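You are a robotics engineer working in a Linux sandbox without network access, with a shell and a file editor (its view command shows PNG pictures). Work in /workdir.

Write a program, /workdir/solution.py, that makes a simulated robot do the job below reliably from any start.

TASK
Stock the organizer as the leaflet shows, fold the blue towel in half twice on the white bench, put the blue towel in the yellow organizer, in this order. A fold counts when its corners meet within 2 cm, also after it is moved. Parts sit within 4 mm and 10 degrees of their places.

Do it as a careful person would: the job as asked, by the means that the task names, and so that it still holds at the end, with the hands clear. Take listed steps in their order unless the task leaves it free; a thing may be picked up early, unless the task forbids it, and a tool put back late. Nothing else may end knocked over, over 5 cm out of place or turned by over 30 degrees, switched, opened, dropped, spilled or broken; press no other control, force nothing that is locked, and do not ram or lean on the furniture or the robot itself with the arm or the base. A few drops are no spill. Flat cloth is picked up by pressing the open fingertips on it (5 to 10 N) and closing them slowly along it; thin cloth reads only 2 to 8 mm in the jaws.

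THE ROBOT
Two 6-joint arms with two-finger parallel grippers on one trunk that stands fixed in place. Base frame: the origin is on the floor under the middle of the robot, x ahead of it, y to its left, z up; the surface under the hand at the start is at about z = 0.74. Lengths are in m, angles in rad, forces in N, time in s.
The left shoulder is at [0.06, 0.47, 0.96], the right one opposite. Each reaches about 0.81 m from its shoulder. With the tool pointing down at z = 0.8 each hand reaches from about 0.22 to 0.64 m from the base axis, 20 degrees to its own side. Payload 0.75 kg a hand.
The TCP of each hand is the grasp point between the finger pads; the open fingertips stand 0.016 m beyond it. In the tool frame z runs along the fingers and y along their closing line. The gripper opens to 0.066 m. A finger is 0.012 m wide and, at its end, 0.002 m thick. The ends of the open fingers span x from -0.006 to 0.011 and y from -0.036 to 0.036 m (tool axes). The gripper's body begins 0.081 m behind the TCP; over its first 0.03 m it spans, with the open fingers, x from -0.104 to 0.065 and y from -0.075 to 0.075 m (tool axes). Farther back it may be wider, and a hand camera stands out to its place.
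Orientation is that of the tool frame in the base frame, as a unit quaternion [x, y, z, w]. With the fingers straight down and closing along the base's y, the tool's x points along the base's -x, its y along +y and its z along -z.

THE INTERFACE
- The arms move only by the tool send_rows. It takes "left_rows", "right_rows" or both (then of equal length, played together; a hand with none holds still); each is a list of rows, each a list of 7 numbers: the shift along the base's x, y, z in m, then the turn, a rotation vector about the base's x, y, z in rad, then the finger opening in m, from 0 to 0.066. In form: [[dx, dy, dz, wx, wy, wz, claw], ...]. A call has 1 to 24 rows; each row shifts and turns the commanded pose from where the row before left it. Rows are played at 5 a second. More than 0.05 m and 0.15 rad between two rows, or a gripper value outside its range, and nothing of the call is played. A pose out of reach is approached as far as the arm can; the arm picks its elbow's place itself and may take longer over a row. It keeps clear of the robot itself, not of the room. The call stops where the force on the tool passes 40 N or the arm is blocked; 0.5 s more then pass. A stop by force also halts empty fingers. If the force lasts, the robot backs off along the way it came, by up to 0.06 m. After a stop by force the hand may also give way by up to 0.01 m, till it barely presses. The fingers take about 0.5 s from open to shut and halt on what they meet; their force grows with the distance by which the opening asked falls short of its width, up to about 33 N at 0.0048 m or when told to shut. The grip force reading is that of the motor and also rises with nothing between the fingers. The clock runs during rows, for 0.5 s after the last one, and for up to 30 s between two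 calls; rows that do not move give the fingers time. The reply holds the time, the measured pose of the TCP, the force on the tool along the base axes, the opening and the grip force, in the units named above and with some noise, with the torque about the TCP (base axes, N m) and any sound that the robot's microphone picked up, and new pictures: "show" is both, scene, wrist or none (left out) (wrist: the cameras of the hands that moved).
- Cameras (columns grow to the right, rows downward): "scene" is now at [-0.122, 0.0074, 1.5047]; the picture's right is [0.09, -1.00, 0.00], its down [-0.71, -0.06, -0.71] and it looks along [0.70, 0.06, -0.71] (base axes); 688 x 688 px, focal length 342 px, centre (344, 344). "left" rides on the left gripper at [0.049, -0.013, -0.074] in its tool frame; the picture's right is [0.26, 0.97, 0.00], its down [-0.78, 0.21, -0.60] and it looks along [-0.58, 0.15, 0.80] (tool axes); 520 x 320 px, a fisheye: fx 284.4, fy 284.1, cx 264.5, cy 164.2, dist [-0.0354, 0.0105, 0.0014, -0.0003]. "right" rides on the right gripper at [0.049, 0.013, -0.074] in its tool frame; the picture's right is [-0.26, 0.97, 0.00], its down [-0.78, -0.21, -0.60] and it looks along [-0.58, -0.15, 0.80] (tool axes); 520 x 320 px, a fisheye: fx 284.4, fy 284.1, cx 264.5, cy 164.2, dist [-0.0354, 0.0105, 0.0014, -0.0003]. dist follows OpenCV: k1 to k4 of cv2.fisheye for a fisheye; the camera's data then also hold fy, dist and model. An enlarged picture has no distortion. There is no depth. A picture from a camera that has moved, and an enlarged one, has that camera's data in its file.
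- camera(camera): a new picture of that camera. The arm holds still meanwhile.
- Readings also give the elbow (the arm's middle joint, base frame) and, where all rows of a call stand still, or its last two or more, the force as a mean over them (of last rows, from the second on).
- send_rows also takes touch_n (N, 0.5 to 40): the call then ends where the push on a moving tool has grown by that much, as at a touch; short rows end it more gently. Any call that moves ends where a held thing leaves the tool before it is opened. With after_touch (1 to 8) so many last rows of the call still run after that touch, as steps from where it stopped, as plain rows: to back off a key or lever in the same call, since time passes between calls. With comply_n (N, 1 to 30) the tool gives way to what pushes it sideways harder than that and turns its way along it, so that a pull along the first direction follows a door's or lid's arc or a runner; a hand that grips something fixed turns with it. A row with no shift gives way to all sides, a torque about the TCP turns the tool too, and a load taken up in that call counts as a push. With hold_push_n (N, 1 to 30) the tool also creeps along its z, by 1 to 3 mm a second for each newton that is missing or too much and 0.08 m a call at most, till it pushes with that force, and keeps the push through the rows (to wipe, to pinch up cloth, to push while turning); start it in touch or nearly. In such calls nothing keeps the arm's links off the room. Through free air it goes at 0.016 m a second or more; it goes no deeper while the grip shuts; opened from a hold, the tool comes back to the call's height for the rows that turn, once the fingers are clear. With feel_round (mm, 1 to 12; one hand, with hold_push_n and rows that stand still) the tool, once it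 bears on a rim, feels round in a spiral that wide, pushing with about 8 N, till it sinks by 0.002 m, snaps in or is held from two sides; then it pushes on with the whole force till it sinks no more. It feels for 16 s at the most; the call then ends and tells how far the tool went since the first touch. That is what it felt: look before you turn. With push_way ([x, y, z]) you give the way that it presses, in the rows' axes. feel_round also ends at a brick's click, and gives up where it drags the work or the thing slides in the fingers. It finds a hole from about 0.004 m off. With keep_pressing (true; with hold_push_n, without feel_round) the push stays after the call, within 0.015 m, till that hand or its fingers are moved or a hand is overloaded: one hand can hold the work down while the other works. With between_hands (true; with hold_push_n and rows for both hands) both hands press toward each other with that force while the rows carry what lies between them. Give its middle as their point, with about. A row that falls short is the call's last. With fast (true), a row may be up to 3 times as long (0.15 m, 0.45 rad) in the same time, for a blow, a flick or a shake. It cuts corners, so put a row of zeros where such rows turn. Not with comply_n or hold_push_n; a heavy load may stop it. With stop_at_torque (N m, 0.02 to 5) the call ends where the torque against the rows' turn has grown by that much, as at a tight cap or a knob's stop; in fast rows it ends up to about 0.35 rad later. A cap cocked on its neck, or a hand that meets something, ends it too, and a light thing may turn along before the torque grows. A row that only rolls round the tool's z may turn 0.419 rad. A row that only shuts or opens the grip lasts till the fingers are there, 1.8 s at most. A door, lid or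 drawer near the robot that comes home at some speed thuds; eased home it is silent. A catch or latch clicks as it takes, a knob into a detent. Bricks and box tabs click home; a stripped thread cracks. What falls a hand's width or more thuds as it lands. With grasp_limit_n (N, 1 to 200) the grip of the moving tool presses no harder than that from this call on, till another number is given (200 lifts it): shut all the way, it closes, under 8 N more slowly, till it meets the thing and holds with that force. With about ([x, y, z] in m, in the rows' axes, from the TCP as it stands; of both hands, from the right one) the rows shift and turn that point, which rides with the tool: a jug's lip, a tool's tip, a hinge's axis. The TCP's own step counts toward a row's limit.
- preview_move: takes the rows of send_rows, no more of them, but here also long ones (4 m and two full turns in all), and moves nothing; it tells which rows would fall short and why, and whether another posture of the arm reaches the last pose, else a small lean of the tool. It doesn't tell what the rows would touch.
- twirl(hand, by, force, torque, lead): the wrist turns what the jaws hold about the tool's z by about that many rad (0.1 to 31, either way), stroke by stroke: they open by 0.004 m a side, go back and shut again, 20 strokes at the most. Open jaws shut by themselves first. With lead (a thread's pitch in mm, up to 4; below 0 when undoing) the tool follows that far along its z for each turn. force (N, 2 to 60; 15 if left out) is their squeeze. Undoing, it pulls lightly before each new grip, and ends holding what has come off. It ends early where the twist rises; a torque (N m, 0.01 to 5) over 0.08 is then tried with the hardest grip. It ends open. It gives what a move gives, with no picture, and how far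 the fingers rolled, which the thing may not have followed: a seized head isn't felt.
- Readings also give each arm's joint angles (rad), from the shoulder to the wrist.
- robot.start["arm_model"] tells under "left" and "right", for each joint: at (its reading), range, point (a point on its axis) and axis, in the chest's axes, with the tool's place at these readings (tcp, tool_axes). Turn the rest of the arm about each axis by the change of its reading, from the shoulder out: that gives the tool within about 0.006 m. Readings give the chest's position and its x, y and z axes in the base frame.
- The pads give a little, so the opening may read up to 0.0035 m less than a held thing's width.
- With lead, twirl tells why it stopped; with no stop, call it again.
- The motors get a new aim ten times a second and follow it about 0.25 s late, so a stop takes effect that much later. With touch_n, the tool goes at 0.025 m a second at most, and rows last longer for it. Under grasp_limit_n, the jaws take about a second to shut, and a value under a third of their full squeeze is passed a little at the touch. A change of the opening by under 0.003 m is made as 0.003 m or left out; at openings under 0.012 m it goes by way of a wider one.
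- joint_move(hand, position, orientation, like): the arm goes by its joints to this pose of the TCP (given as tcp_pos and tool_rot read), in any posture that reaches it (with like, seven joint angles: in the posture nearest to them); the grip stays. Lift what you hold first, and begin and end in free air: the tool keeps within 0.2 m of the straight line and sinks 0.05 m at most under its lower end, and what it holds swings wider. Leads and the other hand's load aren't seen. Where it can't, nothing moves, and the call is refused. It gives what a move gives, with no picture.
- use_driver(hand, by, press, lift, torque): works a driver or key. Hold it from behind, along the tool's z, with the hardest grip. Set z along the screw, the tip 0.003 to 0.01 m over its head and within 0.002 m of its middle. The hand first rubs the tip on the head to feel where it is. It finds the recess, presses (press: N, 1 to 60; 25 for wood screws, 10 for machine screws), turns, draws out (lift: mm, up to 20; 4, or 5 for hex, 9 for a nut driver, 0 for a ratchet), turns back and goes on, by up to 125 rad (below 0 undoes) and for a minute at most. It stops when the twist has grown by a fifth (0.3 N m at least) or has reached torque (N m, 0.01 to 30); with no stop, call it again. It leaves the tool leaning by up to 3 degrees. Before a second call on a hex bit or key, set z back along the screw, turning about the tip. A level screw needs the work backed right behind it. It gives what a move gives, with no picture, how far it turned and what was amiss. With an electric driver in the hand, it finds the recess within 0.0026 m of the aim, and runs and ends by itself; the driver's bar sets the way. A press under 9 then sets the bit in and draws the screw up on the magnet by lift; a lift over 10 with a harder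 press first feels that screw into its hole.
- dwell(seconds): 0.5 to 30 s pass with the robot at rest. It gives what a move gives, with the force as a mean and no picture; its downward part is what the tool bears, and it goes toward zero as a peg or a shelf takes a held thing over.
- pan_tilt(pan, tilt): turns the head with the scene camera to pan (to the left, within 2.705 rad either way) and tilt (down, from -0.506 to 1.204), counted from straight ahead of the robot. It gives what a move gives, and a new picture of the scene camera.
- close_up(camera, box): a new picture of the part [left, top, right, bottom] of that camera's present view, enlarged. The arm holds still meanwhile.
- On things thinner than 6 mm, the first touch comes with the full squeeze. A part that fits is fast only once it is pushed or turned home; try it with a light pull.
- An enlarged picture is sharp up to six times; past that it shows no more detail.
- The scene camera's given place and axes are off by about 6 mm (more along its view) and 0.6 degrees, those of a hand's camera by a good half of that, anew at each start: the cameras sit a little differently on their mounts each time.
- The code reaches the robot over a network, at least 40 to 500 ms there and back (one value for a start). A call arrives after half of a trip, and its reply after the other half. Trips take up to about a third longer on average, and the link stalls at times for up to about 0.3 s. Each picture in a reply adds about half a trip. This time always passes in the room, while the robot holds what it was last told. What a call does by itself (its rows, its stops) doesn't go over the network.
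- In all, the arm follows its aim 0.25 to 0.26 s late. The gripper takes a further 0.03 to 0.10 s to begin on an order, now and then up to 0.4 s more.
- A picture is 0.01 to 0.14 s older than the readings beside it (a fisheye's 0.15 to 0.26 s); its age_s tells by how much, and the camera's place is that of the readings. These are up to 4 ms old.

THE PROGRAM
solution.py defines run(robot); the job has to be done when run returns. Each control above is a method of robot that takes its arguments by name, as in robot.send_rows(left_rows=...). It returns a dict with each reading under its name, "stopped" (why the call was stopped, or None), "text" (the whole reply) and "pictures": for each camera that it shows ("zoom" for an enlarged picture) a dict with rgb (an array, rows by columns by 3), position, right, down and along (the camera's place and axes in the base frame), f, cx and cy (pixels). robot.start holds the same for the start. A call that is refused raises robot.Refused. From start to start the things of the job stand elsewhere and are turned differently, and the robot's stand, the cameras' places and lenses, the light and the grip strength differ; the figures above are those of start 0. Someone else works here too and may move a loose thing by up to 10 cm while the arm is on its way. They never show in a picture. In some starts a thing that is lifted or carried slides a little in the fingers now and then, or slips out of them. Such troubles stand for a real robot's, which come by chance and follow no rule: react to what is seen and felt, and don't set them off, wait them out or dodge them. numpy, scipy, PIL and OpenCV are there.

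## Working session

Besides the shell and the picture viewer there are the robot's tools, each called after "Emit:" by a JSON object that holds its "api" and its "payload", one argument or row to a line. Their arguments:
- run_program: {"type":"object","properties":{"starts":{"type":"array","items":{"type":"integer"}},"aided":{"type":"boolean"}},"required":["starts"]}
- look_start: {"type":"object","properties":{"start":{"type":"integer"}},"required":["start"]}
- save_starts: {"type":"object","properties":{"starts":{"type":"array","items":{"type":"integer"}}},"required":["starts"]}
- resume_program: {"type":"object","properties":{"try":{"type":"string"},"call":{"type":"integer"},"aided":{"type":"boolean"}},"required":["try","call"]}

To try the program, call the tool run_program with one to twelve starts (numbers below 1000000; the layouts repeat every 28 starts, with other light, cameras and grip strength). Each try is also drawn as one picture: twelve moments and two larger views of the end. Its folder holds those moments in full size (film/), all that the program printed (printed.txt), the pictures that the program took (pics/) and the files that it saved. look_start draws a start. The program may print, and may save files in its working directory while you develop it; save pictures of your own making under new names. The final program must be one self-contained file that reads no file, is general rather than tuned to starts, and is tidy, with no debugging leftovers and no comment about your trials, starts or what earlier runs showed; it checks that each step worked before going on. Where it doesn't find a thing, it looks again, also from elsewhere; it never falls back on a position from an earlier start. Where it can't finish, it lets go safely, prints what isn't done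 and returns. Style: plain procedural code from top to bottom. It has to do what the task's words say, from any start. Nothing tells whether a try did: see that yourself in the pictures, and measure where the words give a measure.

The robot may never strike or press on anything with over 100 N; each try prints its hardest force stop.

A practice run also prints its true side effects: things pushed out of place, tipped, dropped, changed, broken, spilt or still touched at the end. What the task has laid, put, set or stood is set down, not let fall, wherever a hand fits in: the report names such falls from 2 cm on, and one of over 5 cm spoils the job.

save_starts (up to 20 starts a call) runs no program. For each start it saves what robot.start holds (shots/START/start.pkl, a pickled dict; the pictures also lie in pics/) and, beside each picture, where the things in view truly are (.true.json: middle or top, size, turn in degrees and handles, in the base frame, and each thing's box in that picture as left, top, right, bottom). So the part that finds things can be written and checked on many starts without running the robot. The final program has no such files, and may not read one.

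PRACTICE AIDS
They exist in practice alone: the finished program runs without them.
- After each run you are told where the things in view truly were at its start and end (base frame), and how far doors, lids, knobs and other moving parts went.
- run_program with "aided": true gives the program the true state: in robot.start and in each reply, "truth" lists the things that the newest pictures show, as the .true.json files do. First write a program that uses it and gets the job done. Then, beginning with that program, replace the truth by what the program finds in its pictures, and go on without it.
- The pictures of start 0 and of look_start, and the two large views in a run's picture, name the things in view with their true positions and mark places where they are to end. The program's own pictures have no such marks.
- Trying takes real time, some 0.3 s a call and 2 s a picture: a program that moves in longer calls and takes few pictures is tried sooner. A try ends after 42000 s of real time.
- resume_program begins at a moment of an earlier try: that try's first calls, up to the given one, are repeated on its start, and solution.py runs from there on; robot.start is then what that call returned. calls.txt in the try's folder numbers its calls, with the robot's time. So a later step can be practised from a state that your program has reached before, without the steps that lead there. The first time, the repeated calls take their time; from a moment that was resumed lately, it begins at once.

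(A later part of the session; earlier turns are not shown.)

```bash
cd /workdir && cat dev/p5_towel.py
```

```text
# ---------------------------------------------------------------- seeing the towel

CLOTH = BENCH + 0.002
SIDES = np.array([0.297, 0.333])
TOWEL = {'middle': np.array([0.5, 0.3])}


def is_blue(rgb):
    colour = cv2.GaussianBlur(rgb.astype(np.float32), (0, 0), 0.7)
    return (colour[..., 2] > 1.25 * colour[..., 0] + 4) & (colour[..., 2] > 1.05 * colour[..., 1])


def area_of(outline):
    return cross(outline, np.roll(outline, -1, 0)).sum() / 2


def centre_of(outline):
    ahead = np.roll(outline, -1, 0)
    return cross(outline, ahead) @ (outline + ahead) / (6 * area_of(outline))


def towel_outline(camera):
    """The outline of the towel on the bench, counterclockwise in steps of 2 mm."""
    grid = level_grid((0.55, 0.2), 0.68, 0.001, CLOTH)[260:-300]
    blue = is_blue(sample(camera, grid)) & (grid[..., :2] @ TOP['inward'][1] > TOP['edges'][1])
    blue = cv2.morphologyEx(blue.astype(np.uint8), cv2.MORPH_CLOSE, np.ones((3, 3)))
    contours = cv2.findContours(blue, cv2.RETR_EXTERNAL, cv2.CHAIN_APPROX_NONE)[0]
    contour = max(contours, key=cv2.contourArea, default=None)
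    if contour is None or cv2.contourArea(contour) < 4000:
        return None
    points = grid[contour[:, 0, 1], contour[:, 0, 0], :2]
    points = (np.roll(points, 1, 0) + points + np.roll(points, -1, 0)) / 3
    if area_of(points) < 0:
        points = points[::-1]
    along = np.r_[0, np.cumsum(norm(np.diff(points, axis=0)))]
    return np.column_stack([np.interp(np.arange(0, along[-1], 0.002), along, points[:, k]) for k in (0, 1)])


def outline_corners(outline):
    """The points of the outline that can be taken between the fingers, with how much each is like a true corner."""
    ahead, behind = np.roll(outline, -14, 0) - outline, np.roll(outline, 14, 0) - outline
    angles = np.arctan2(cross(ahead, behind), (ahead * behind).sum(1)) % (2 * np.pi)
    found = []
    for index in np.argsort(angles):
        if angles[index] > 2.45:
            break
        if any(norm(outline[index] - other['point']) < 0.04 for other in found):
            continue
        straight = []
        for way in (1, -1):
            side = outline[(index + way * np.arange(2, 160)) % len(outline)]
            lengths = [n for n in range(8, 158, 6) if np.abs(cross(side[:n] - side[0], unit(side[n] - side[0]))).max() < 0.004]
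            straight.append(0.002 * max(lengths, default=4))
        square = np.exp(-((angles[index] - np.pi / 2) / 0.6) ** 2)
        found.append({'point': outline[index], 'inward': unit(unit(ahead[index]) + unit(behind[index])),
                      'angle': angles[index], 'straight': straight,
                      'quality': square * (0.4 + 0.3 * sum(min(length / 0.15, 1) for length in straight))})
    return found


def near_corners(outline):
    """The right and the left corner on the side of the robot, with their middle lines squared to the edge between them."""
    corners = outline_corners(outline)
    pair = {hand: dict(min(corners, key=lambda corner: corner['point'] @ [1, -SIDE[hand]])) for hand in ARM}
    edge = bearing(pair['left']['point'] - pair['right']['point'])
    for hand, corner in pair.items():
        corner['inward'] = heading(edge - np.pi / 2 - SIDE[hand] * np.pi / 4)
    return pair


def edge_length(pair):
    return norm(pair['left']['point'] - pair['right']['point'])


def look_at_towel(robot):
    """The towel's outline in the scene camera's view."""
    stand_aside(robot)
    middle = at(TOWEL['middle'], CLOTH)
    for half in (0.25, 0.36, 0.6, 0.3):
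        camera = scene_zoom(robot, middle, half)
        outline = towel_outline(camera)
        if outline is not None:
            middle = at(centre_of(outline), CLOTH)
            pixels = project(camera, np.column_stack([outline, np.full(len(outline), CLOTH)]))
            if pixels.min() > 4 and (pixels.max(0) < np.subtract(camera['rgb'].shape[1::-1], 5)).all():
                TOWEL['middle'] = middle[:2]
                TOWEL['camera'] = camera  #dev
                learn_offset(outline)  #dev
                return outline
    raise GiveUp('the towel is not to be seen')


def corner_in(camera, corner):
    """Where a camera shows this corner, or None."""
    grid = level_grid(corner['point'], 0.032, 0.0005, CLOTH)
    blue = cv2.morphologyEx(is_blue(sample(camera, grid)).astype(np.uint8), cv2.MORPH_OPEN, np.ones((3, 3)))
    shifts = grid[blue > 0, :2] - corner['point']
    if len(shifts) < 200:
        return None
    depth = shifts @ corner['inward'] + 0.3 * np.abs(cross(shifts, corner['inward']))
    shift = shifts[depth < depth.min() + 0.001].mean(0)
    return corner['point'] + shift if norm(shift) < 0.025 else None


def edge_points(camera, middle):
    """The points near a place where the towel borders on the bare bench."""
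    grid = level_grid(middle, 0.13, 0.001, CLOTH)
    rgb = sample(camera, grid)
    blue = is_blue(rgb)
    bare = ~blue & (rgb[..., 0] > 0.75 * np.median(np.r_[rgb[blue, 2], 100]))
    return grid[blue & (cv2.dilate(bare.astype(np.uint8), np.ones((3, 3))) > 0), :2]


def edge_distances(points, tip, inward):
    """How far a point lies inside the two straight edges of a corner, the clockwise one first."""
    slopes, distances = np.meshgrid(np.arange(-0.3, 0.31, 0.015), np.arange(-0.003, 0.03, 0.001))
    found = []
    for side in (-1, 1):
        way = heading(bearing(inward) + side * np.pi / 4)
        along, outside = (points - tip) @ way, side * cross(way, points - tip)
        near = (0.025 < along) & (along < 0.12) & (np.abs(outside) < 0.06)
        misses = outside[near] - distances[..., None] - slopes[..., None] * along[near]
        support = np.exp(-(misses / 0.0015) ** 2).sum(-1) * (1 - 2 * slopes ** 2)
        log('      edge', side, mm(distances.flat[support.argmax()]), '%.2f %.0f' % (slopes.flat[support.argmax()], support.max()))
        found += [distances.flat[support.argmax()]] * bool(support.max() > 22)
    return np.resize(found or [0.01], 2)


# ---------------------------------------------------------------- handling cloth

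def reaching(hand, point, yaw, toward=None, most=1.2, tip=None, ease=0):
    """The pose with the fingertips at a point that leans toward a heading as little as the reach asks for, or None."""
    toward = bearing(point - SHOULDER[hand]) if toward is None else toward
    leans = np.arange(0, most, 0.02)
    axes = rot_z(toward) @ rot_y(-leans) @ rot_z(yaw - toward) @ DOWN
    positions = point - np.einsum('nij,nj->ni', axes, low_tip(axes) if tip is None else tip + 0 * axes[:, 0])
    fine = reaches(hand, positions, axes) & reaches(hand, positions - 0.008 * UP, axes)
    best = np.argmin(leans + ease * strain(hand, positions, axes) + 10 * ~fine)
    return (positions[best], axes[best]) if fine.any() else None


def level_tips(hand, point, yaw):
    """As reaching, with both fingertips at the same height."""
    outward = heading(yaw) @ (point - SHOULDER[hand])[:2] > 0
    return reaching(hand, point, yaw, yaw if outward else yaw + np.pi, most=0.8 if outward else 0.5)


def tips(hand):
    return point_of(hand, ARM[hand]['tip'])


def holds_cloth(hand):
    return ARM[hand]['width'] > 0.0008


def grip_yaw(hand, corner, turn, across=False):
    """The yaw for taking a corner that is then turned by so much, closing along its middle line or across it. Or None."""
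    point, options = at(corner['point'] + (0.024 if across else 0.008) * corner['inward'], CLOTH), []
    outward = bearing(point - SHOULDER[hand])
    for skew in (0, 0.25, -0.25) + (0.5, -0.5) * across:
        for half in (0, np.pi):
            yaw = outward + wrap(bearing(corner['inward']) + np.pi / 2 * (not across) + skew + half - outward)
            pose, twist = level_tips(hand, point, yaw), max(abs(yaw - outward), abs(yaw + turn - outward))
            if pose is not None and twist < 2.6 and (across or pose[1][2, 2] < -0.88):
                options.append((np.arccos(min(-pose[1][2, 2], 1)) + abs(skew) + 0.1 * twist, yaw))
    return min(options, default=(0, None))[1]


def can_take(hand, corner, turn):
    return (room_at(corner['point']) > 0.01 and organizer_gap(corner['point']) > 0.035
            and any(grip_yaw(hand, corner, turn, across) is not None for across in (False, True)))


def hover(robot, hand, position, axes, opening):
    """Brings the open fingertips over a place. Returns the hand's camera."""
    for _ in range(2):
        over = [(at(position, 0.89) - 0.03 * axes[:, 2] * [1, 1, 0], axes)] * bool(norm((tcp(hand)[0] - position)[:2]) > 0.05)
        reply = move_through(robot, hand, over + [(position + 0.04 * UP, axes)], 0.048, grip=opening, show='wrist')
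        if not reply['stopped']:
            break
    return hand_camera(reply['pictures'][hand], hand, ARM[hand]['read'], ARM[hand]['error'])


def close_on_cloth(robot, hand, position, axes, opening, drift=(0, 0)):
    """Presses the open fingertips down and closes them slowly. Tells whether they hold cloth."""
    ARM[hand]['tip'] = low_tip(axes)
    move(robot, hand, position + 0.01 * UP, axes, 0.02, grip=opening)
    move(robot, hand, position - at(0.5 * (tcp(hand)[0] - position), 0.004), axes, 0.007)
    log('    down', mm(tcp(hand)[0] - position))
    shares = np.r_[0, 0, np.linspace(0, 1, int(opening / 0.013) + 2)]
    send(robot, {hand: [(share * at(drift, 0), DOWN) for share in shares]}, {hand: opening * (1 - shares[1:])}, hold_push_n=7)
    ARM[hand]['slack'][1] = 1
    move(robot, hand, at(tcp(hand)[0], position[2] + 0.01), axes, 0.008, grip=0)
    log('    closed', hand, ARM[hand]['width'], nearest_true(tips(hand)), 'moved', mm(tcp(hand)[0] - position))
    if not holds_cloth(hand):
        let_go(robot, [hand])
    return 'tip' in ARM[hand]


def nip(robot, hand, corner, turn, layers=1, drift=(0, 0)):
    """Takes a corner by its tip, with one finger on the cloth and the other pressed on the bench just outside it."""
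    corner, yaw = dict(corner), grip_yaw(hand, corner, turn)
    if yaw is None:
        return False
    side = np.sign(heading(yaw + np.pi / 2) @ corner['inward'])
    for attempt in range(3):
        bite = 0.023 + 0.002 * (layers + attempt)
        opening = bite + 0.01
        middle = bite * corner['inward'] - opening / 2 * side * heading(yaw + np.pi / 2)
        pose = level_tips(hand, at(corner['point'] + middle, CLOTH), yaw)
        seen = None if pose is None else corner_in(hover(robot, hand, *pose, opening), corner)
        if seen is None:
            log('   nip: not seen', hand, pose is None)
            break
        log('   nip', hand, layers, 'seen', mm(seen - corner['point']), 'lean %.2f' % np.arccos(min(-pose[1][2, 2], 1)), nearest_true(at(seen, CLOTH)))
        axes = rot(side * (0.02 + 0.03 * layers) * at(heading(yaw), 0)) @ pose[1]
        position = pose[0] + at(seen - corner['point'], 0) + (pose[1] - axes) @ low_tip(axes)
        ARM[hand].update(yaw=yaw, inner=side)
        if close_on_cloth(robot, hand, position, axes, opening, drift):
            return True
        corner['point'] = seen
    return False


def pinch(robot, hand, corner, turn):
    """Takes a corner with a finger on either side of it."""
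    yaw = grip_yaw(hand, corner, turn, across=True)
    if yaw is None:
        return False
    pose = level_tips(hand, at(corner['point'] + 0.024 * corner['inward'], CLOTH), yaw)
    log('   pinch', hand, 'lean %.2f' % np.arccos(min(-pose[1][2, 2], 1)), nearest_true(at(corner['point'], CLOTH)))
    ARM[hand].update(yaw=yaw, inner=0)
    return corner_in(hover(robot, hand, *pose, OPEN), corner) is not None and close_on_cloth(robot, hand, *pose, OPEN)


def take_corner(robot, hand, corner, turn):
    return nip(robot, hand, corner, turn) or pinch(robot, hand, corner, turn)


def held_inside(robot, hand, corner):
    """How far inside its two edges a corner is held that has just been taken."""
    cameras = hand_view(robot, hand), scene_zoom(robot, tips(hand) + at(0.04 * corner['inward'], 0), 0.12)
    dump(cameras[0], 'heldw', hand=hand, corner=corner); dump(cameras[1], 'helds', hand=hand, corner=corner)
    return edge_distances(np.vstack([edge_points(camera, tips(hand)) for camera in cameras]), tips(hand)[:2], corner['inward'])


def held_place(corner, inside):
    """Where the fingertips are when the corner that they hold so far inside its edges lies on this one."""
    return corner['point'] + inside @ heading(bearing(corner['inward']) + np.array([1, -1]) * np.pi / 4).T


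def let_go(robot, hands, opening=0.022):
    send(robot, {hand: [ARM[hand]['read']] * 2 for hand in hands}, {hand: [opening] for hand in hands})
    follow(robot, {hand: line(hand, tcp(hand), (tcp(hand)[0] + 0.04 * UP, tcp(hand)[1]), 0.02) for hand in hands})
    for hand in hands:
        ARM[hand].pop('tip', None)


def lead_cloth(robot, ways, step=0.03):
    """Leads the held cloth through each hand's points (x, y, z, yaw). Tells whether all of them still hold it."""
    ways = {hand: np.vstack([np.r_[tips(hand), ARM[hand]['yaw']], way]) for hand, way in ways.items()}
    lengths = np.max([norm(np.diff(way, axis=0) * [1, 1, 1, 0.2]) for way in ways.values()], axis=0)
    along = np.r_[0, np.cumsum(lengths + 1e-6)]
    shares, paths = np.linspace(0, along[-1], int(along[-1] / step) + 2)[1:], {}
    for hand, way in ways.items():
        paths[hand] = [tcp(hand)]
        for point in np.column_stack([np.interp(shares, along, column) for column in way.T]):
            pose = reaching(hand, point[:3], point[3], tip=ARM[hand]['tip'], ease=25)
            if pose is None: log('    OUT OF REACH', hand, point)  #dev
            paths[hand].append(pose or paths[hand][-1])
        ARM[hand]['yaw'] = way[-1, 3]
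    done = 0
    for _ in range(3):
        if not follow(robot, {hand: path[done + 1:] for hand, path in paths.items()})['stopped']:
            break
        done = min(np.argmin(sum(norm([pose[0] for pose in path] - tcp(hand)[0]) for hand, path in paths.items())), len(shares) - 1)
    return all(holds_cloth(hand) for hand in ways)


def lay_corners(robot, places, level):
    """Sets the held corners down and smooths them outward. Each place is (where the fingertips go, where the corner is to lie)."""
    for _ in range(2):
        if max(norm(tips(hand) - at(place, level)) for hand, (place, _) in places.items()) > 0.003:
            lead_cloth(robot, {hand: [[*place, level, ARM[hand]['yaw']]] for hand, (place, _) in places.items()}, 0.012)
    log('   placed', *[mm(tips(hand) - at(places[hand][0], level)) for hand in places], [ARM[hand]['width'] for hand in places], true_gaps())
    send(robot, {hand: [ARM[hand]['read']] * 2 for hand in places}, {hand: [0.009] for hand in places})
    ends = {hand: place + 0.7 * (corner - place) + 0.006 * unit(corner - place) for hand, (place, corner) in places.items()}
    lead_cloth(robot, {hand: [[*end, height, ARM[hand]['yaw']] for height in (level, level - 0.008)] for hand, end in ends.items()}, 0.007)
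    log('   pressed', *[mm(tips(hand) - at(ends[hand], level)) for hand in places], true_gaps())
< truncated lines 292-299 >
...([bench_margin(points), organizer_gap(points), leaflet_gap(points)], axis=0)


def within_reach(hand, points):
    return (0.2 < norm(points - SHOULDER[hand][:2])) & (norm(points - SHOULDER[hand][:2]) < 0.655)


def trail(body, way, lengths):
    """A flat thing is dragged by a point, its middle lying at body from there. Returns its turn and its travel."""
    arm = 1.2 * norm(body)
    before = wrap(bearing(-body) - way)
    after = 2 * np.arctan(np.tan(before / 2) * np.exp(-lengths / arm))
    return after - before, lengths + arm * np.log(np.cos(before / 2) ** 2 / np.cos(after / 2) ** 2)


def possible_drags(hand, hull, centre, corner):
    """For each drag by this corner that the room allows: its end, the towel's turn and the towel's travel."""
    point, lengths, drags = corner['point'], np.arange(0.04, 0.5, 0.025), []
    least = min(room_at(hull).min() - 0.02, 0.0)
    for way in bearing(point - centre) + np.radians(np.arange(-90, 91, 10)):
        turns, travels = trail(centre - point, way, lengths)
        ends = point + lengths[:, None] * heading(way)
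        hulls = ends[:, None] + (hull - point) @ np.swapaxes(rot_z(turns), 1, 2)[:, :2, :2]
        fine = (room_at(hulls).min(1) > least) & (room_at(ends) > 0.035) & within_reach(hand, ends) & (organizer_gap(ends) > 0.055)
        for k in range(np.argmin(np.r_[fine, False])):
            drags.append({'hand': hand, 'corner': corner, 'end': ends[k], 'turn': turns[k], 'travel': travels[k],
                          'way': way, 'hull': hulls[k], 'body': centre - point})
    return drags


def carried(drag, points):
    return drag['end'] + (points - drag['corner']['point']) @ rot_z(drag['turn'])[:2, :2].T


def plan_drag(outline, history):
    """The drag that pulls out the most cloth or brings a corner to the right hand, also counting the next one. Or None."""
    hull = cv2.approxPolyDP(cv2.convexHull(outline.astype(np.float32)), 0.006, True)[:, 0].astype(float)
    centre, corners = centre_of(outline), outline_corners(outline)
    for corner in corners:
        out = unit(corner['point'] - centre)
        corner['short'] = max(norm(SIDES) - np.ptp(hull @ out), 0)
        corner['fresh'] = 1 / (1 + 3 * sum(weight * max(out @ way, 0) ** 4 for way, weight in history))

    def gain(drag):
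        corner, right = drag['corner'], SHOULDER['right'][:2]
        spread = min(drag['travel'], 1.6 * corner['short'] + 0.02, 0.28)
        handed = ramp(norm(drag['end'] - right), 0.68, 0.6) - ramp(norm(corner['point'] - right), 0.68, 0.6)
        return corner['quality'] * corner['fresh'] * (spread + 0.25 * max(handed, 0)) * (1 - 0.25 * abs(drag['turn']))

    best = (0, None)
    for corner in corners:
        hand = next((hand for hand in ARM if can_take(hand, corner, 0)), None)
        drags = sorted(possible_drags(hand, hull, centre, corner) if hand else [], key=lambda drag: -gain(drag))
        for drag in drags[:6] + drags[6::12]:
            later = [0]
            for other in corners:
                moved = dict(other, point=carried(drag, other['point']))
                if other is not corner and other['quality'] > 0.25 and within_reach('left', moved['point']) and room_at(moved['point']) > 0.01:
                    later += map(gain, possible_drags('left', drag['hull'], carried(drag, centre), moved))
            score = gain(drag) + 0.3 * max(later) + 0.1 * min(room_at(drag['hull']).min(), 0)
            if score > best[0]:
                best = (score, drag)
    return best[1]


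def drag_towel(robot, drag):
    hand, corner = drag['hand'], drag['corner']
    if not take_corner(robot, hand, corner, drag['turn']):
        return False
    start, way = tips(hand)[:2], []
    length = norm(drag['end'] - start)
    for gone in np.linspace(0, length, 8)[1:]:
        way.append([*(start + gone * unit(drag['end'] - start)), CLOTH + min(0.014, 0.004 + 0.2 * (length - gone)),
                    ARM[hand]['yaw'] + trail(drag['body'], drag['way'], gone)[0]])
    if lead_cloth(robot, {hand: way}) and ARM[hand]['inner']:
        outward = -ARM[hand]['inner'] * heading(ARM[hand]['yaw'] + np.pi / 2)
        lay_corners(robot, {hand: (tips(hand)[:2], tips(hand)[:2] + 0.015 * outward)}, CLOTH + 0.003)
    else:
        let_go(robot, [hand])
    TOWEL['middle'] = carried(drag, corner['point'] + drag['body'])
    return True


def turn_for(pair):
    return wrap(np.pi / 2 - bearing(pair['left']['point'] - pair['right']['point']))


def best_pair(outline):
    """The two corners, one for each hand, that most likely are the ends of one edge. Returns that likelihood too."""
    corners, best = outline_corners(outline), (0, None)
    for pair in ({'right': right, 'left': left} for right in corners for left in corners if left is not right):
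        edge, turn = bearing(pair['left']['point'] - pair['right']['point']), turn_for(pair)
        angles = np.array([wrap(edge - bearing(pair['right']['inward'])), wrap(bearing(pair['left']['inward']) - edge - np.pi)])
        square = np.exp(-np.sum(((angles * np.sign(angles.sum()) - np.pi / 4) / 0.55) ** 2))
        score = (np.sqrt(pair['left']['quality'] * pair['right']['quality']) * (0.25 + 0.75 * square) * (1 - 0.1 * abs(turn))
                 * ramp(edge_length(pair), 0.18, 0.27) * ramp(edge_length(pair), 0.36, 0.34))
        if score > best[0] and abs(turn) < 1.9 and all(can_take(hand, pair[hand], turn) for hand in ARM):
            best = (score, pair)
    return best


def lead_edge(robot, stations, width, step=0.03):
    """Carries the edge held by both hands through stations (x, z over the bench), square to the robot and so wide."""
    edge, middle = tips('left') - tips('right'), fold_corner()[1] + 0.01 + width / 2
    start = np.r_[(tips('left') + tips('right')) / 2, norm(edge), wrap(bearing(edge) - np.pi / 2)]
    goals = np.array([[x, middle, BENCH + z, width, 0] for x, z in stations])
    states = np.vstack([np.linspace(start, goals[0], 7)[1:], goals[1:]])
    return lead_cloth(robot, {hand: [[*(state[:2] + SIDE[hand] * state[3] / 2 * heading(state[4] + np.pi / 2)), state[2],
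                                      ARM[hand]['yaw'] + state[4] - start[4]] for state in states] for hand in ARM}, step)


def fold_corner():
    """Where the towel's near right corner is to lie for folding."""
    return np.array([max(TOP['edges'][0] + 0.035, 0.27), max(organizer_corners()[:, 1].max() + 0.05, -0.015)])


def hang_and_lay(robot, width, length):
    """Lifts the held edge till the towel hangs free and lays its lower half down. Returns the corners that lie, or None."""
    x, y = fold_corner()
    lead_cloth(robot, {hand: [[*tips(hand)[:2], BENCH + 0.07, ARM[hand]['yaw']]] for hand in ARM})
    if not lead_edge(robot, [(x + 0.02, length + 0.04)], width, 0.04):
        return None
    robot.dwell(seconds=1)
    wide(robot, 'curtain')  #dev
    ahead, stations = 0.18, [(x - 0.025, length + 0.01), (x + 0.03, length - 0.03), (x + 0.115, length - 0.09)]
    for _ in range(3):
        if not lead_edge(robot, stations + [(x + ahead, length - 0.155)], width):
            return None
        camera = scene_zoom(robot, np.array([x + 0.06, y + 0.16, CLOTH]), 0.23)
        outline = towel_outline(camera)
        if outline is None:
            return None
        lying = near_corners(outline)
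        short = x - min(corner['point'][0] for corner in lying.values())
        dump(camera, 'half'); log('   lying', *[(mm(c['point']), '%.0f' % np.degrees(c['angle']), mm(c['straight']), nearest_true(at(c['point'], CLOTH))) for c in lying.values()], mm(edge_length(lying)))
        if short < 0.012 or x + ahead > 0.6:
            break
        ahead, stations = min(ahead + short, 0.61 - x), []
    TOWEL['middle'] = np.array([x + 0.12, y + 0.16])
    return lying


def lay_rest(robot):
    """Lays the rest of the towel down behind the part that lies, and lets go."""
    lead_cloth(robot, {hand: [[min(tips(hand)[0] + 0.06, 0.62), tips(hand)[1], BENCH + 0.07, ARM[hand]['yaw']]] for hand in ARM})
    let_go(robot, list(ARM), 0.03)


def spread_towel(robot, pair):
    """Hangs the towel from two corners and lays it down, so that its other two lie flat in front of the robot."""
    if not take_corner(robot, 'right', pair['right'], turn_for(pair)):
        return
    if not take_corner(robot, 'left', pair['left'], turn_for(pair)):
        return let_go(robot, ['right'])
    hang_and_lay(robot, np.clip(norm(tips('left') - tips('right')) - 0.004, 0.24, 0.3), 0.32)
    lay_rest(robot)


# ---------------------------------------------------------------- folding the towel

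def full_edge(pair):
    """Which of the towel's sides lies flat between these corners, or None."""
    side = int(edge_length(pair) > 0.306)
    square = all(abs(corner['angle'] - np.pi / 2) < 0.36 for corner in pair.values())
    return side if square and -0.024 < edge_length(pair) - SIDES[side] < 0.009 else None


def fold_once(robot, pair):
    """Hangs the towel from these corners, lays half of it down and brings them onto the two that lie."""
    width, length = np.roll(SIDES, full_edge(pair))
    inside = {}
    for hand in ('right', 'left'):
        drift = 0.011 * len(inside) * unit(pair['right']['point'] - pair['left']['point'])
        if not nip(robot, hand, pair[hand], turn_for(pair), drift=drift):
            return let_go(robot, list(inside)) if inside else None
        inside[hand] = held_inside(robot, hand, pair[hand])
    held = width - inside['right'][0] - inside['left'][1]
    log('  held width', mm([held, norm(tips('left') - tips('right'))]))
    lying = hang_and_lay(robot, held - 0.006, length)
    if lying is None or abs(edge_length(lying) - width) > 0.03:
        return lay_rest(robot)
    places = {hand: held_place(lying[hand], inside[hand]) for hand in ARM}
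    excess = max(norm(places['left'] - places['right']) - held + 0.002, 0) * unit(places['left'] - places['right'])
    places = {hand: place - SIDE[hand] * excess / 2 for hand, place in places.items()}
    if not lead_cloth(robot, {hand: [[place[0] + x, place[1], BENCH + z, ARM[hand]['yaw']] for x, z in ((0.085, 0.11), (0.02, 0.04))]
                              for hand, place in places.items()}):
        return let_go(robot, list(ARM))
    wide(robot, 'low', 0.76)  #dev
    lay_corners(robot, {hand: (places[hand], places[hand] - (norm(inside[hand]) + 0.001) * lying[hand]['inward']) for hand in ARM}, CLOTH + 0.005)
    TOWEL['middle'] = fold_corner() + [0.08, 0.16]
    return True


def fold_again(robot, outline):
    """Brings the two left corners of the folded towel onto its two right ones."""
    pair = near_corners(outline)
    if not nip(robot, 'left', pair['left'], -np.pi / 2, layers=2):
        return False
    inside, yaw = held_inside(robot, 'left', pair['left']), ARM['left']['yaw']
    place, start = held_place(pair['right'], inside[::-1]), tips('left')[:2]
    way = [[*(start + share * (place - start)), BENCH + height * edge_length(pair), yaw - turned * np.pi / 2]
           for share, height, turned in ((0.2, 0.22, 0.15), (0.5, 0.44, 0.5), (0.8, 0.34, 0.85), (0.94, 0.15, 1))]
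    if not lead_cloth(robot, {'left': way}):
        return let_go(robot, ['left'])
    wide(robot, 'f2', 0.76)  #dev
    lay_corners(robot, {'left': (place, place - (norm(inside) + 0.001) * pair['right']['inward'])}, CLOTH + 0.008)
    TOWEL['middle'] = pair['right']['point'] + 0.08
    return True


def box_of(outline):
    """The sides of the smallest box round an outline, the shorter first, and the share of it that the outline fills."""
    sides = np.sort(cv2.minAreaRect(outline.astype(np.float32))[1])
    return sides, area_of(outline) / sides.prod()


def fold_towel(robot):
    """Opens the heap, folds the towel twice and returns its outline."""
    history, least = [], 0.2
    for _ in range(24):
        outline = look_at_towel(robot)
        pair = near_corners(outline)
        log('LOOK', 'area %.2f' % (area_of(outline) / SIDES.prod()), mm(edge_length(pair)), ['%.0f' % np.degrees(c['angle']) for c in pair.values()], [mm(c['straight']) for c in pair.values()])
        if (full_edge(pair) is not None and area_of(outline) > 0.6 * SIDES.prod() and min(min(c['straight']) for c in pair.values()) > 0.04
                and all(room_at(pair[hand]['point']) > 0.01 and grip_yaw(hand, pair[hand], turn_for(pair)) is not None for hand in ARM)):
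            snap('fold', [(pair['right']['point'], pair['left']['point'])])
            if fold_once(robot, pair):
                outline = look_at_towel(robot)
                snap('F1'); log('FOLD1', true_gaps(), box_of(outline))
                if fold_again(robot, outline):
                    outline = look_at_towel(robot)
                    snap('F2'); log('FOLD2', true_gaps(), box_of(outline))
                    return outline
            continue
        score, pair = best_pair(outline)
        drag = plan_drag(outline, history) if score < least else None
        if drag is not None:
            snap('drag %.2f' % score, [(drag['corner']['point'], drag['end'])])
            turn = drag['turn'] * drag_towel(robot, drag)
            history = [(rot_z(turn)[:2, :2] @ way, 0.6 * weight) for way, weight in history + [(-unit(drag['body']), 1.6)]]
            least *= 0.75
        elif pair is not None:
            snap('pair %.2f' % score, [(pair['right']['point'], pair['left']['point'])])
            spread_towel(robot, pair)
            history, least = [], 0.2
        else:
            break
    raise GiveUp('the towel could not be folded')


# ---------------------------------------------------------------- putting the towel away

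def put_towel_in(robot, outline):
    """Carries the folded towel by its four corners and lays it in the tray, ending beside the shortest nipples."""
    corner, half = near_corners(outline)['right'], norm(SIDES) / 4
    way, tray = heading(ORGANIZER['pose'][2] + 0.75 * np.pi), on_organizer([0.063, 0], 0)[:2]
    turn = wrap(2 * (bearing(way) - bearing(corner['inward']))) / 2
    if not nip(robot, 'right', corner, turn, layers=4):
        return False
    inside, yaw, start = norm(held_inside(robot, 'right', corner)), ARM['right']['yaw'], tips('right')[:2]
    lead_cloth(robot, {'right': [[*(start + 0.03 * corner['inward']), BENCH + 0.08, yaw]]})
    wide(robot, 'lifted', 0.76)  #dev
    lead_cloth(robot, {'right': [[*(start + 0.12 * corner['inward']), BENCH + 0.2, yaw], [*(start + 0.13 * corner['inward']), BENCH + 0.28, yaw]]})
    lead_cloth(robot, {'right': [[*(tray - 0.125 * way), BENCH + z, yaw + turn] for z in (0.28, 2 * half - inside + 0.01)]})
    robot.dwell(seconds=1)
    dump(scene_zoom(robot, at(tray, 0.83), 0.25), 'hang')
    lead_cloth(robot, {'right': [[*(tray + x * way), FLOOR + z - inside / 2, yaw + turn] for x, z in ((-0.07, 0.18), (0.0, 0.125), (0.06, 0.06))]}, 0.02)
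    lay_corners(robot, {'right': (tray + (half - inside) * way, tray + (half + 0.001) * way)}, FLOOR + 0.009)
    TOWEL['middle'] = tray
    return True
```

```bash
cd /workdir && cat dev/p4_slide.py dev/x_towel.py dev/e12.py dev/x_dev.py dev/mock.py
```

```text
# ---------------------------------------------------------------- making room on the bench

ASIDE = {'left': (np.array([0.3, 0.6, 0.93]), tool(0.3)), 'right': (np.array([0.27, -0.47, 0.97]), tool(0.3))}
EASY_REACH = 0.56            # a more stretched arm reads its own friction as a high force
SPIN = 0.028                 # pushed this far (m) beside its centre of mass, the organizer turns by 1 rad per m


def cross(a, b):
    return a[..., 0] * b[..., 1] - a[..., 1] * b[..., 0]


def low_tip(axes):
    """The lowest point of the fingertips, in the tool's axes."""
    return np.stack(np.broadcast_arrays(0.002 + 0.006 * np.clip(-axes[..., 2, 0] / 0.1, -1, 1), 0, TIP), -1)


def strain(hand, positions, axes):
    return np.maximum(norm(positions - HAND * axes[..., 2] - SHOULDER[hand]) - EASY_REACH, 0)


def stand_aside(robot):
    """Takes the empty hands out of the scene camera's view of the bench's middle."""
    for _ in range(2):
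        paths = {}
        for hand in ARM:
            position, axes = tcp(hand)
            if norm(position - ASIDE[hand][0]) > 0.04 and 'tip' not in ARM[hand]:
                clear = position + max(0.92 - position[2], 0) * (UP - 0.5 * axes[:, 2] * [1, 1, 0]), axes
                paths[hand] = line(hand, (position, axes), clear, 0.048) + line(hand, clear, ASIDE[hand], 0.048)
        if paths:
            follow(robot, paths)


def leaflet_gap(points):
    behind, aside = np.moveaxis((points[..., :2] - LEAFLET['pose'][:2]) @ rot_z(LEAFLET['pose'][2])[:2, :2], -1, 0)
    return np.maximum(-behind, np.abs(aside) - 0.21)


def organizer_corners(poses=None):
    return on_organizer(HALF_ORGANIZER * [[1, 1], [-1, -1], [1, -1], [-1, 1]], BENCH, poses)[..., :2]


def organizer_weight():
    """The organizer's centre of mass, in its own axes."""
    seated = in_state('seated')
    masses = np.array([0.5] + [140 * nipple['radius'] * nipple['length'] for nipple in seated])
    return masses @ ([(-0.035, 0)] + [nipple['place'] for nipple in seated]) / masses.sum()


def possible_pushes():
    """Pushes with the open fingertips on each side of the organizer. Yields their poses and the organizer's along them."""
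    weight, gone = organizer_weight(), np.arange(0, 0.42, 0.003)
    for side in np.arange(4) * np.pi / 2:
        normal, across = heading(side), heading(side + np.pi / 2)
        half = HALF_ORGANIZER @ np.abs(across) - 0.042
        for place in np.r_[np.linspace(-half, half, 9), weight @ across + np.array([-0.012, 0, 0.012])]:
            yaws = ORGANIZER['pose'][2] + gone * (weight @ across - place) / SPIN
            centres = on_organizer(weight, 0)[:2] + 0.003 * (np.cumsum(heading(yaws + side), 1).T - heading(yaws[0] + side))
            poses = np.column_stack([centres - rot_z(yaws)[:, :2, :2] @ weight, yaws])
            touches = on_organizer(place * across - HALF_ORGANIZER * normal, BENCH + 0.006, poses)
            steps = np.unique(np.searchsorted(np.cumsum(norm(np.diff(touches, axis=0))), np.arange(0, 0.4, 0.014))[:-1])
            for lean in (0.5, 0.8):
                axes = tool(yaws[steps] + side, lean)
                yield touches[steps] - np.einsum('nij,nj->ni', axes, low_tip(axes)), axes, poses[steps]


def best_push(cost):
    """The hand and the path of the push that lowers a cost of the organizer's pose the most, or None."""
    corners, heights = organizer_corners(), widened(height_map(), 0.004)
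    room = min(leaflet_gap(corners).min() - 0.005, 0.015), min(bench_margin(corners).min() - 0.003, -0.03)
    best = (cost(ORGANIZER['pose'][None])[0] - 0.012, None)
    for positions, axes, poses in possible_pushes():
        corners, start = organizer_corners(poses), positions[0] - 0.022 * unit(axes[0, :, 2] * [1, 1, 0])
        doubt = 0.025 * np.abs(poses[:, 2] - poses[0, 2])
        free = (leaflet_gap(corners).min(1) > room[0] + doubt) & (bench_margin(corners).min(1) > room[1] + doubt)
        crowded = max(sunk(heights, gripper_points(OPEN), start, axes[0]), 0)
        for hand in ARM:
            fine = np.cumprod(free & reaches(hand, positions, axes) & reaches(hand, start, axes[0])) > 0
            costs = cost(poses) + doubt + 0.3 * (strain(hand, positions, axes) + crowded) + 10 * ~fine
            if costs.min() < best[0] and leaflet_gap(start - 0.15 * axes[0, :, 2]) > 0.06:
                best = (costs.min(), (hand, [(start, axes[0])] + list(zip(positions, axes))[:np.argmin(costs) + 1], poses[np.argmin(costs)]))
    return best[1]


def find_organizer_again(robot, near):
    stand_aside(robot)
    for half in (0.3, 0.45):
        pose = find_organizer(scene_look(robot, near, half))
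        if pose is not None:
            return place_organizer(pose)
    raise GiveUp('the organizer is not to be seen')


def slide_organizer(robot, cost, enough, tries):
    """Pushes the organizer till the cost of its pose is low enough. Returns the poses that it was pushed from."""
    left_behind = []
    for _ in range(tries):
        push = best_push(cost) if cost(ORGANIZER['pose'][None])[0] > enough else None
        if push is None:
            break
        hand, path, expected = push
        if travel(robot, hand, path[0], height_map(), grip=OPEN):
            left_behind.append(ORGANIZER['pose'])
            follow(robot, {hand: path[1:]})
            log('  pushed', hand, mm(tcp(hand)[0] - path[0][0]), mm(tcp(hand)[0] - path[-1][0]), ARM[hand]['force'])
            position, axes = tcp(hand)
            move(robot, hand, position - 0.025 * axes[:, 2], axes)
        before = ORGANIZER['pose']  #dev
        find_organizer_again(robot, (ORGANIZER['pose'][:2] + expected[:2]) / 2)
        log('  slid', mm(ORGANIZER['pose'] - before), 'of', mm(expected - before), 'now', ORGANIZER['pose'], 'left', mm(organizer_corners()[:, 1].max()))
    return left_behind


def make_room(robot):
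    """Slides the organizer to the right, so that both hands reach the free part of the bench. Returns the way back."""
    def cost(poses):
        in_the_way = np.maximum(organizer_corners(poses)[..., 1].max(1) + 0.09, 0)
        return in_the_way * (1 + np.abs(wrap(4 * poses[:, 2])) / 3)

    return slide_organizer(robot, cost, 0.05, 5)[::-1]


def slide_back(robot, way_back):
    """Slides the organizer back through these poses. Tells whether it ends near the last."""
    for goal in way_back:
        def cost(poses):
            return norm(poses[:, :2] - goal[:2]) + 0.12 * np.abs(wrap(poses[:, 2] - goal[2]))

        slide_organizer(robot, cost, 0.03, 4 if goal is way_back[-1] else 1)
    return not way_back or cost(ORGANIZER['pose'][None])[0] < 0.05

def mm(v, d=0): return ((np.asarray(v) * 1e3).round(d) if d else (np.asarray(v) * 1e3).round().astype(int)).ravel().tolist()
OFFS = []
def tc(): return corners() + (at(np.median(OFFS, 0), 0) if OFFS else 0)
def learn_offset(outline):
    C = outline_corners(outline)
    for p in corners():
        c = min(C, key=lambda c: norm(c['point'] - p[:2]))
        if p[2] < 0.7425 and abs(c['angle'] - 1.57) < 0.3 and norm(c['point'] - p[:2]) < 0.018: OFFS.append(c['point'] - 0.001 * c['inward'] - p[:2])
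def nearest_true(p):
    if 'blue towel' not in TRUTH: return ''
    k = np.argmin(norm(tc() - p)); return 'c%d%s' % (k, str(mm(tc()[k] - p)).replace(' ', ''))
def true_gaps():
    if 'blue towel' not in TRUTH: return ''
    T = tc(); return ' '.join('%d-%d%s' % (j, i, str(mm(T[j] - T[i])).replace(' ', '')) for i in range(4) for j in range(4) if (T[i][2], i) < (T[j][2], j) and norm(T[i] - T[j]) < 0.07)
def snap(tag,arrows=(),mid=(0.52,0.2),half=0.33):
    cam=TOWEL['camera']; g=level_grid(mid,half,0.001,0.743); im=sample(cam,g)[::-1,::-1,::-1].copy()
    px=lambda q:(int((mid[1]+half-q[1])*1e3),int((mid[0]+half-q[0])*1e3)); T=TRUTH.get('blue towel')
    for k,p in enumerate(tc() if T else []):
        u=px(on_level(cam['pos'],unit(p-cam['pos']),0.743))
        cv2.circle(im,u,3,(0,0,255),1); cv2.putText(im,'%d:%d'%(k,round((p[2]-0.74)*1e3)),(u[0]+5,u[1]),0,0.7,(0,0,255),2)
    for a,b in arrows: cv2.arrowedLine(im,px(a),px(b),(0,160,0),2,tipLength=0.08)
    cv2.putText(im,'s%d.%d %s'%(start_no(),SHOT[0],tag),(5,36),0,1.2,(0,100,0),3)
    cv2.imwrite('top%02d.png'%SHOT[0],im); dump(cam,tag,'top%02d.pkl'%SHOT[0]); SHOT[0]+=1
    log('TOP',SHOT[0]-1,tag,T and T['lies_open'],T and mm(tc()))
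def dump(cam,tag,fn=None,**more):
    if fn is None: fn='w%03d_%s.pkl'%(KEPT[0],tag); KEPT[0]+=1
    T=TRUTH.get('blue towel')
    pickle.dump(dict(more,cam=cam,tag=tag,truth=T,tc=T and tc(),top=dict(TOP,towel=None),org=dict(ORGANIZER),leaf=dict(LEAFLET),pose={h:tcp(h) for h in ARM},tips={h:tips(h) for h in ARM if 'tip' in ARM[h]}),open(fn,'wb'))
def wide(robot, tag, z=0.9):
    cam = scene_zoom(robot, at(fold_corner() + [0.07, 0.16], z), 0.25); dump(cam, tag); log('  ', tag, mm(tc()) if 'blue towel' in TRUTH else '', [ARM[h]['width'] for h in ARM], true_gaps())

def run(robot):
    begin(robot); LIMIT[0] = TRUTH['time'] + 300
    try:
        look_over_bench(robot); home = ORGANIZER['pose']
        back = make_room(robot)
        outline = fold_towel(robot)
        if put_towel_in(robot, outline):
            outline = look_at_towel(robot); snap('T', mid=(0.52, -0.15)); log('PUT', true_gaps(), box_of(outline), mm(in_organizer(centre_of(outline))))
            log('BACK', slide_back(robot, back), mm(ORGANIZER['pose'] - home), true_gaps())
    except GiveUp as e: log('GIVEUP', e)

import pickle, os, time, json
LOG=[]; TRUTH={}
_note=note
def note(reply):
    if reply.get('truth'):
        for t in reply['truth']:
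            if 'nipple' not in t['name'] and 'centre' in t: TRUTH[t['name']]=t
        TRUTH['all']=reply['truth']
    if 'time' in reply: TRUTH['time']=reply['time']
    return _note(reply)
def log(*a):
    with open('log.txt','a') as f: print('%.0f'%TRUTH.get('time',0),*a,file=f)
np.set_printoptions(precision=4,suppress=True,linewidth=200)
def start_no(): return int(os.getcwd().split('start')[-1].split('_')[0])
def cached_calibrate(robot):
    note(robot.start); fn='/workdir/cache/cal%d.pkl'%start_no()
    if os.path.exists(fn):
        follow(robot, {hand: line(hand, tcp(hand), parked(hand), 0.045) for hand in ARM})
        pic = note(robot.pan_tilt(pan=0.08, tilt=0.85))['pictures']['scene']
        A,S,V=pickle.load(open(fn,'rb')); SCENE.update(S); SCENE['picture']=pic
        for h in ARM: ARM[h]['error']=A[h]['error']; ARM[h]['fingers']=A[h]['fingers']
        return V
    t0=time.time(); V=calibrate(robot); log('cal',time.time()-t0,[len(V[h]) for h in V],SCENE['error'],[ARM[h]['error'] for h in ARM])
    pickle.dump((ARM,SCENE,V),open(fn,'wb')); pickle.dump(TRUTH,open(fn.replace('cal','truth'),'wb'))
    follow(robot, {hand: line(hand, tcp(hand), (tcp(hand)[0]+[0,0,0.1],tool(0)), 0.045) for hand in ARM})
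    follow(robot, {hand: line(hand, tcp(hand), parked(hand), 0.045) for hand in ARM})
    return V
def corners(): return np.array(TRUTH['blue towel']['own_corners'])

_send=send
def send(robot,commands,grips,**o):
    r=_send(robot,commands,grips,**o)
    if r['stopped']: log('  STOP',r['stopped'][:90])
    return r
SHOT=[0]
def truth_box():
    o=TRUTH['yellow organizer']; a=np.radians(o['yaw']+90)
    return {'middle':np.array(o['centre'][:2]),'yaw':a}
KEPT=[0]
def keep(tag,hand,view,nipple,held=None):
    cam={k:v for k,v in view.items() if k not in('colour','classes')}
    pickle.dump(dict(tag=tag,hand=hand,cam=cam,mount=ARM[hand]['camera']|{'rgb':None},pose=tcp(hand),width=ARM[hand]['width'],k=NIPPLES.index(nipple) if False else [n is nipple for n in NIPPLES].index(True),held=held,nipples=[dict(n) for n in NIPPLES],org=ORGANIZER['pose'],white=dict(WHITE),truth=TRUTH.get('all')),open('k%03d_%s.pkl'%(KEPT[0],tag),'wb')); KEPT[0]+=1
def log_truth():
    out=[]
    for n in NIPPLES:
        T=[t for t in TRUTH.get('all',[]) if t['name'].startswith(n['kind']) and abs(t['size'][2]-n['length'])<0.003]
        out.append(n['state'][:2]+(':%d/%d'%(1e3*norm(np.array(T[0]['centre'])-n['middle']),T[0]['tilt']) if T and n['middle'] is not None else ''))
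    log('TRUTH',*out)
def begin(robot):
    V = cached_calibrate(robot)
    for h in ARM: ARM[h]['camera'] = mounted(hand_view(robot, h), tcp(h))
    WHITE.update(scene=white_of(SCENE['bench']), left=white_of(V['left']), right=white_of(V['right']))
    find_bench([read_view(c, 'scene') for c in SCENE['bench']])
    H = cv2.dilate(ARM['right']['fingers'].astype(np.uint8), np.ones((5, 5)))
    return [read_view(c, 'right', H) for c in V['right']]
def keep_views(views):
    pickle.dump(dict(views=[{k:v for k,v in w.items() if k not in('colour','classes')}|{'seen':w['colour'][...,3]>0.5} for w in views],nipples=[dict(n) for n in NIPPLES],org=ORGANIZER['pose'],white=dict(WHITE),top=dict(TOP),truth=TRUTH.get('all')),open('s%03d.pkl'%KEPT[0],'wb'))
def experiment(robot): pass
LIMIT=[1e9]
_follow=follow
def follow(robot,paths,grip=None,**o):
    if TRUTH.get('time',0)>LIMIT[0]: LIMIT[0]=1e9; raise GiveUp('time limit')
    return _follow(robot,paths,grip,**o)
# mock.py start : dry-runs solution.py with a kinematic robot and stored pictures (catches python errors / row limits)
import sys,os,pickle,json,runpy,copy,glob,numpy as np,cv2
from scipy.spatial.transform import Rotation as Rot
s=int(sys.argv[1]); S=pickle.load(open(f'/workdir/shots/{s}/start.pkl','rb'))
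S['truth']=json.load(open(f'/workdir/shots/{s}/pics/000_scene.true.json'))['things']+[{'name':'yellow organizer','top':[0.5,0,0.744],'yaw':-90}]
class Refused(Exception): pass
class Robot:
    Refused=Refused
    def __init__(s):
        s.start=S; s.t=0; s.n=0; s.pics=0
        s.P={h:[np.array(S[h+'_tcp_pos']),Rot.from_quat(S[h+'_tool_rot']),0.066] for h in('left','right')}
    def reply(s,show=()):
        s.n+=1
        if s.n>3000: raise SystemExit('too many calls')
        r={k:v for k,v in S.items() if k!='pictures'}; r.update(time=s.t,stopped=None,text='',pictures={})
        for h,(p,R,g) in s.P.items(): r.update({h+'_tcp_pos':list(p),h+'_tool_rot':list(R.as_quat()),h+'_grip_width':max(g,float(os.environ.get('W',0.002)))})
        for c in show:
            P=dict(S['pictures'][c]); s.pics+=1
            if c!='scene':
                M=s.P[c][1]*Rot.from_quat(S[c+'_tool_rot']).inv()
                P['position']=s.P[c][0]+M.apply(np.array(P['position'])-S[c+'_tcp_pos'])
                for k in('right','down','along'): P[k]=M.apply(np.array(P[k]))
            r['pictures'][c]=P
        return r
    def send_rows(s,left_rows=None,right_rows=None,show=None,fast=False,**kw):
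        bad=set(kw)-{'touch_n','hold_push_n','feel_round','grasp_limit_n','comply_n','push_way','after_touch','about','keep_pressing'}; assert not bad,bad
        json.dumps([left_rows,right_rows,kw]); hs=[]
        for h,rows in(('left',left_rows),('right',right_rows)):
            if rows is None: continue
            assert 1<=len(rows)<=24; hs.append(h); k=3 if fast else 1
            for r in rows:
                assert np.linalg.norm(r[:3])<=0.05*k and np.linalg.norm(r[3:6])<=0.15*k and 0<=r[6]<=0.066,r
                s.P[h]=[s.P[h][0]+r[:3],Rot.from_rotvec(r[3:6])*s.P[h][1],r[6]]
            n=len(rows)
        s.t+=0.2*n+0.8
        return s.reply({None:[],'none':[],'wrist':hs,'scene':['scene'],'both':hs+['scene']}[show])
    def pan_tilt(s,pan,tilt): return s.reply(['scene'])
    def camera(s,camera): return s.reply([camera])
    def dwell(s,seconds): s.t+=seconds; return s.reply()
    def close_up(s,camera,box):
        P=s.reply([camera])['pictures'][camera]; l,t,r,b=box; assert r>l>=0 and b>t>=0,box
        N=688 if camera=='scene' else 520; k=N/max(r-l,b-t)
        P['rgb']=cv2.resize(P['rgb'][t:b,l:r],None,fx=k,fy=k,interpolation=cv2.INTER_CUBIC); P.update(f=P['f']*k,cx=(P['cx']-l)*k,cy=(P['cy']-t)*k); P.pop('dist',None); P.pop('fy',None)
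        return {'pictures':{'zoom':P},'stopped':None,'text':'','truth':S['truth']}
d=f'/tmp/mock/999_start{s}'; os.system(f'rm -rf {d}; mkdir -p {d}'); os.chdir(d)
R=Robot(); runpy.run_path('/workdir/solution.py')['run'](R); print('mock ok: calls',R.n,'sim s',round(R.t),'pics',R.pics)
```

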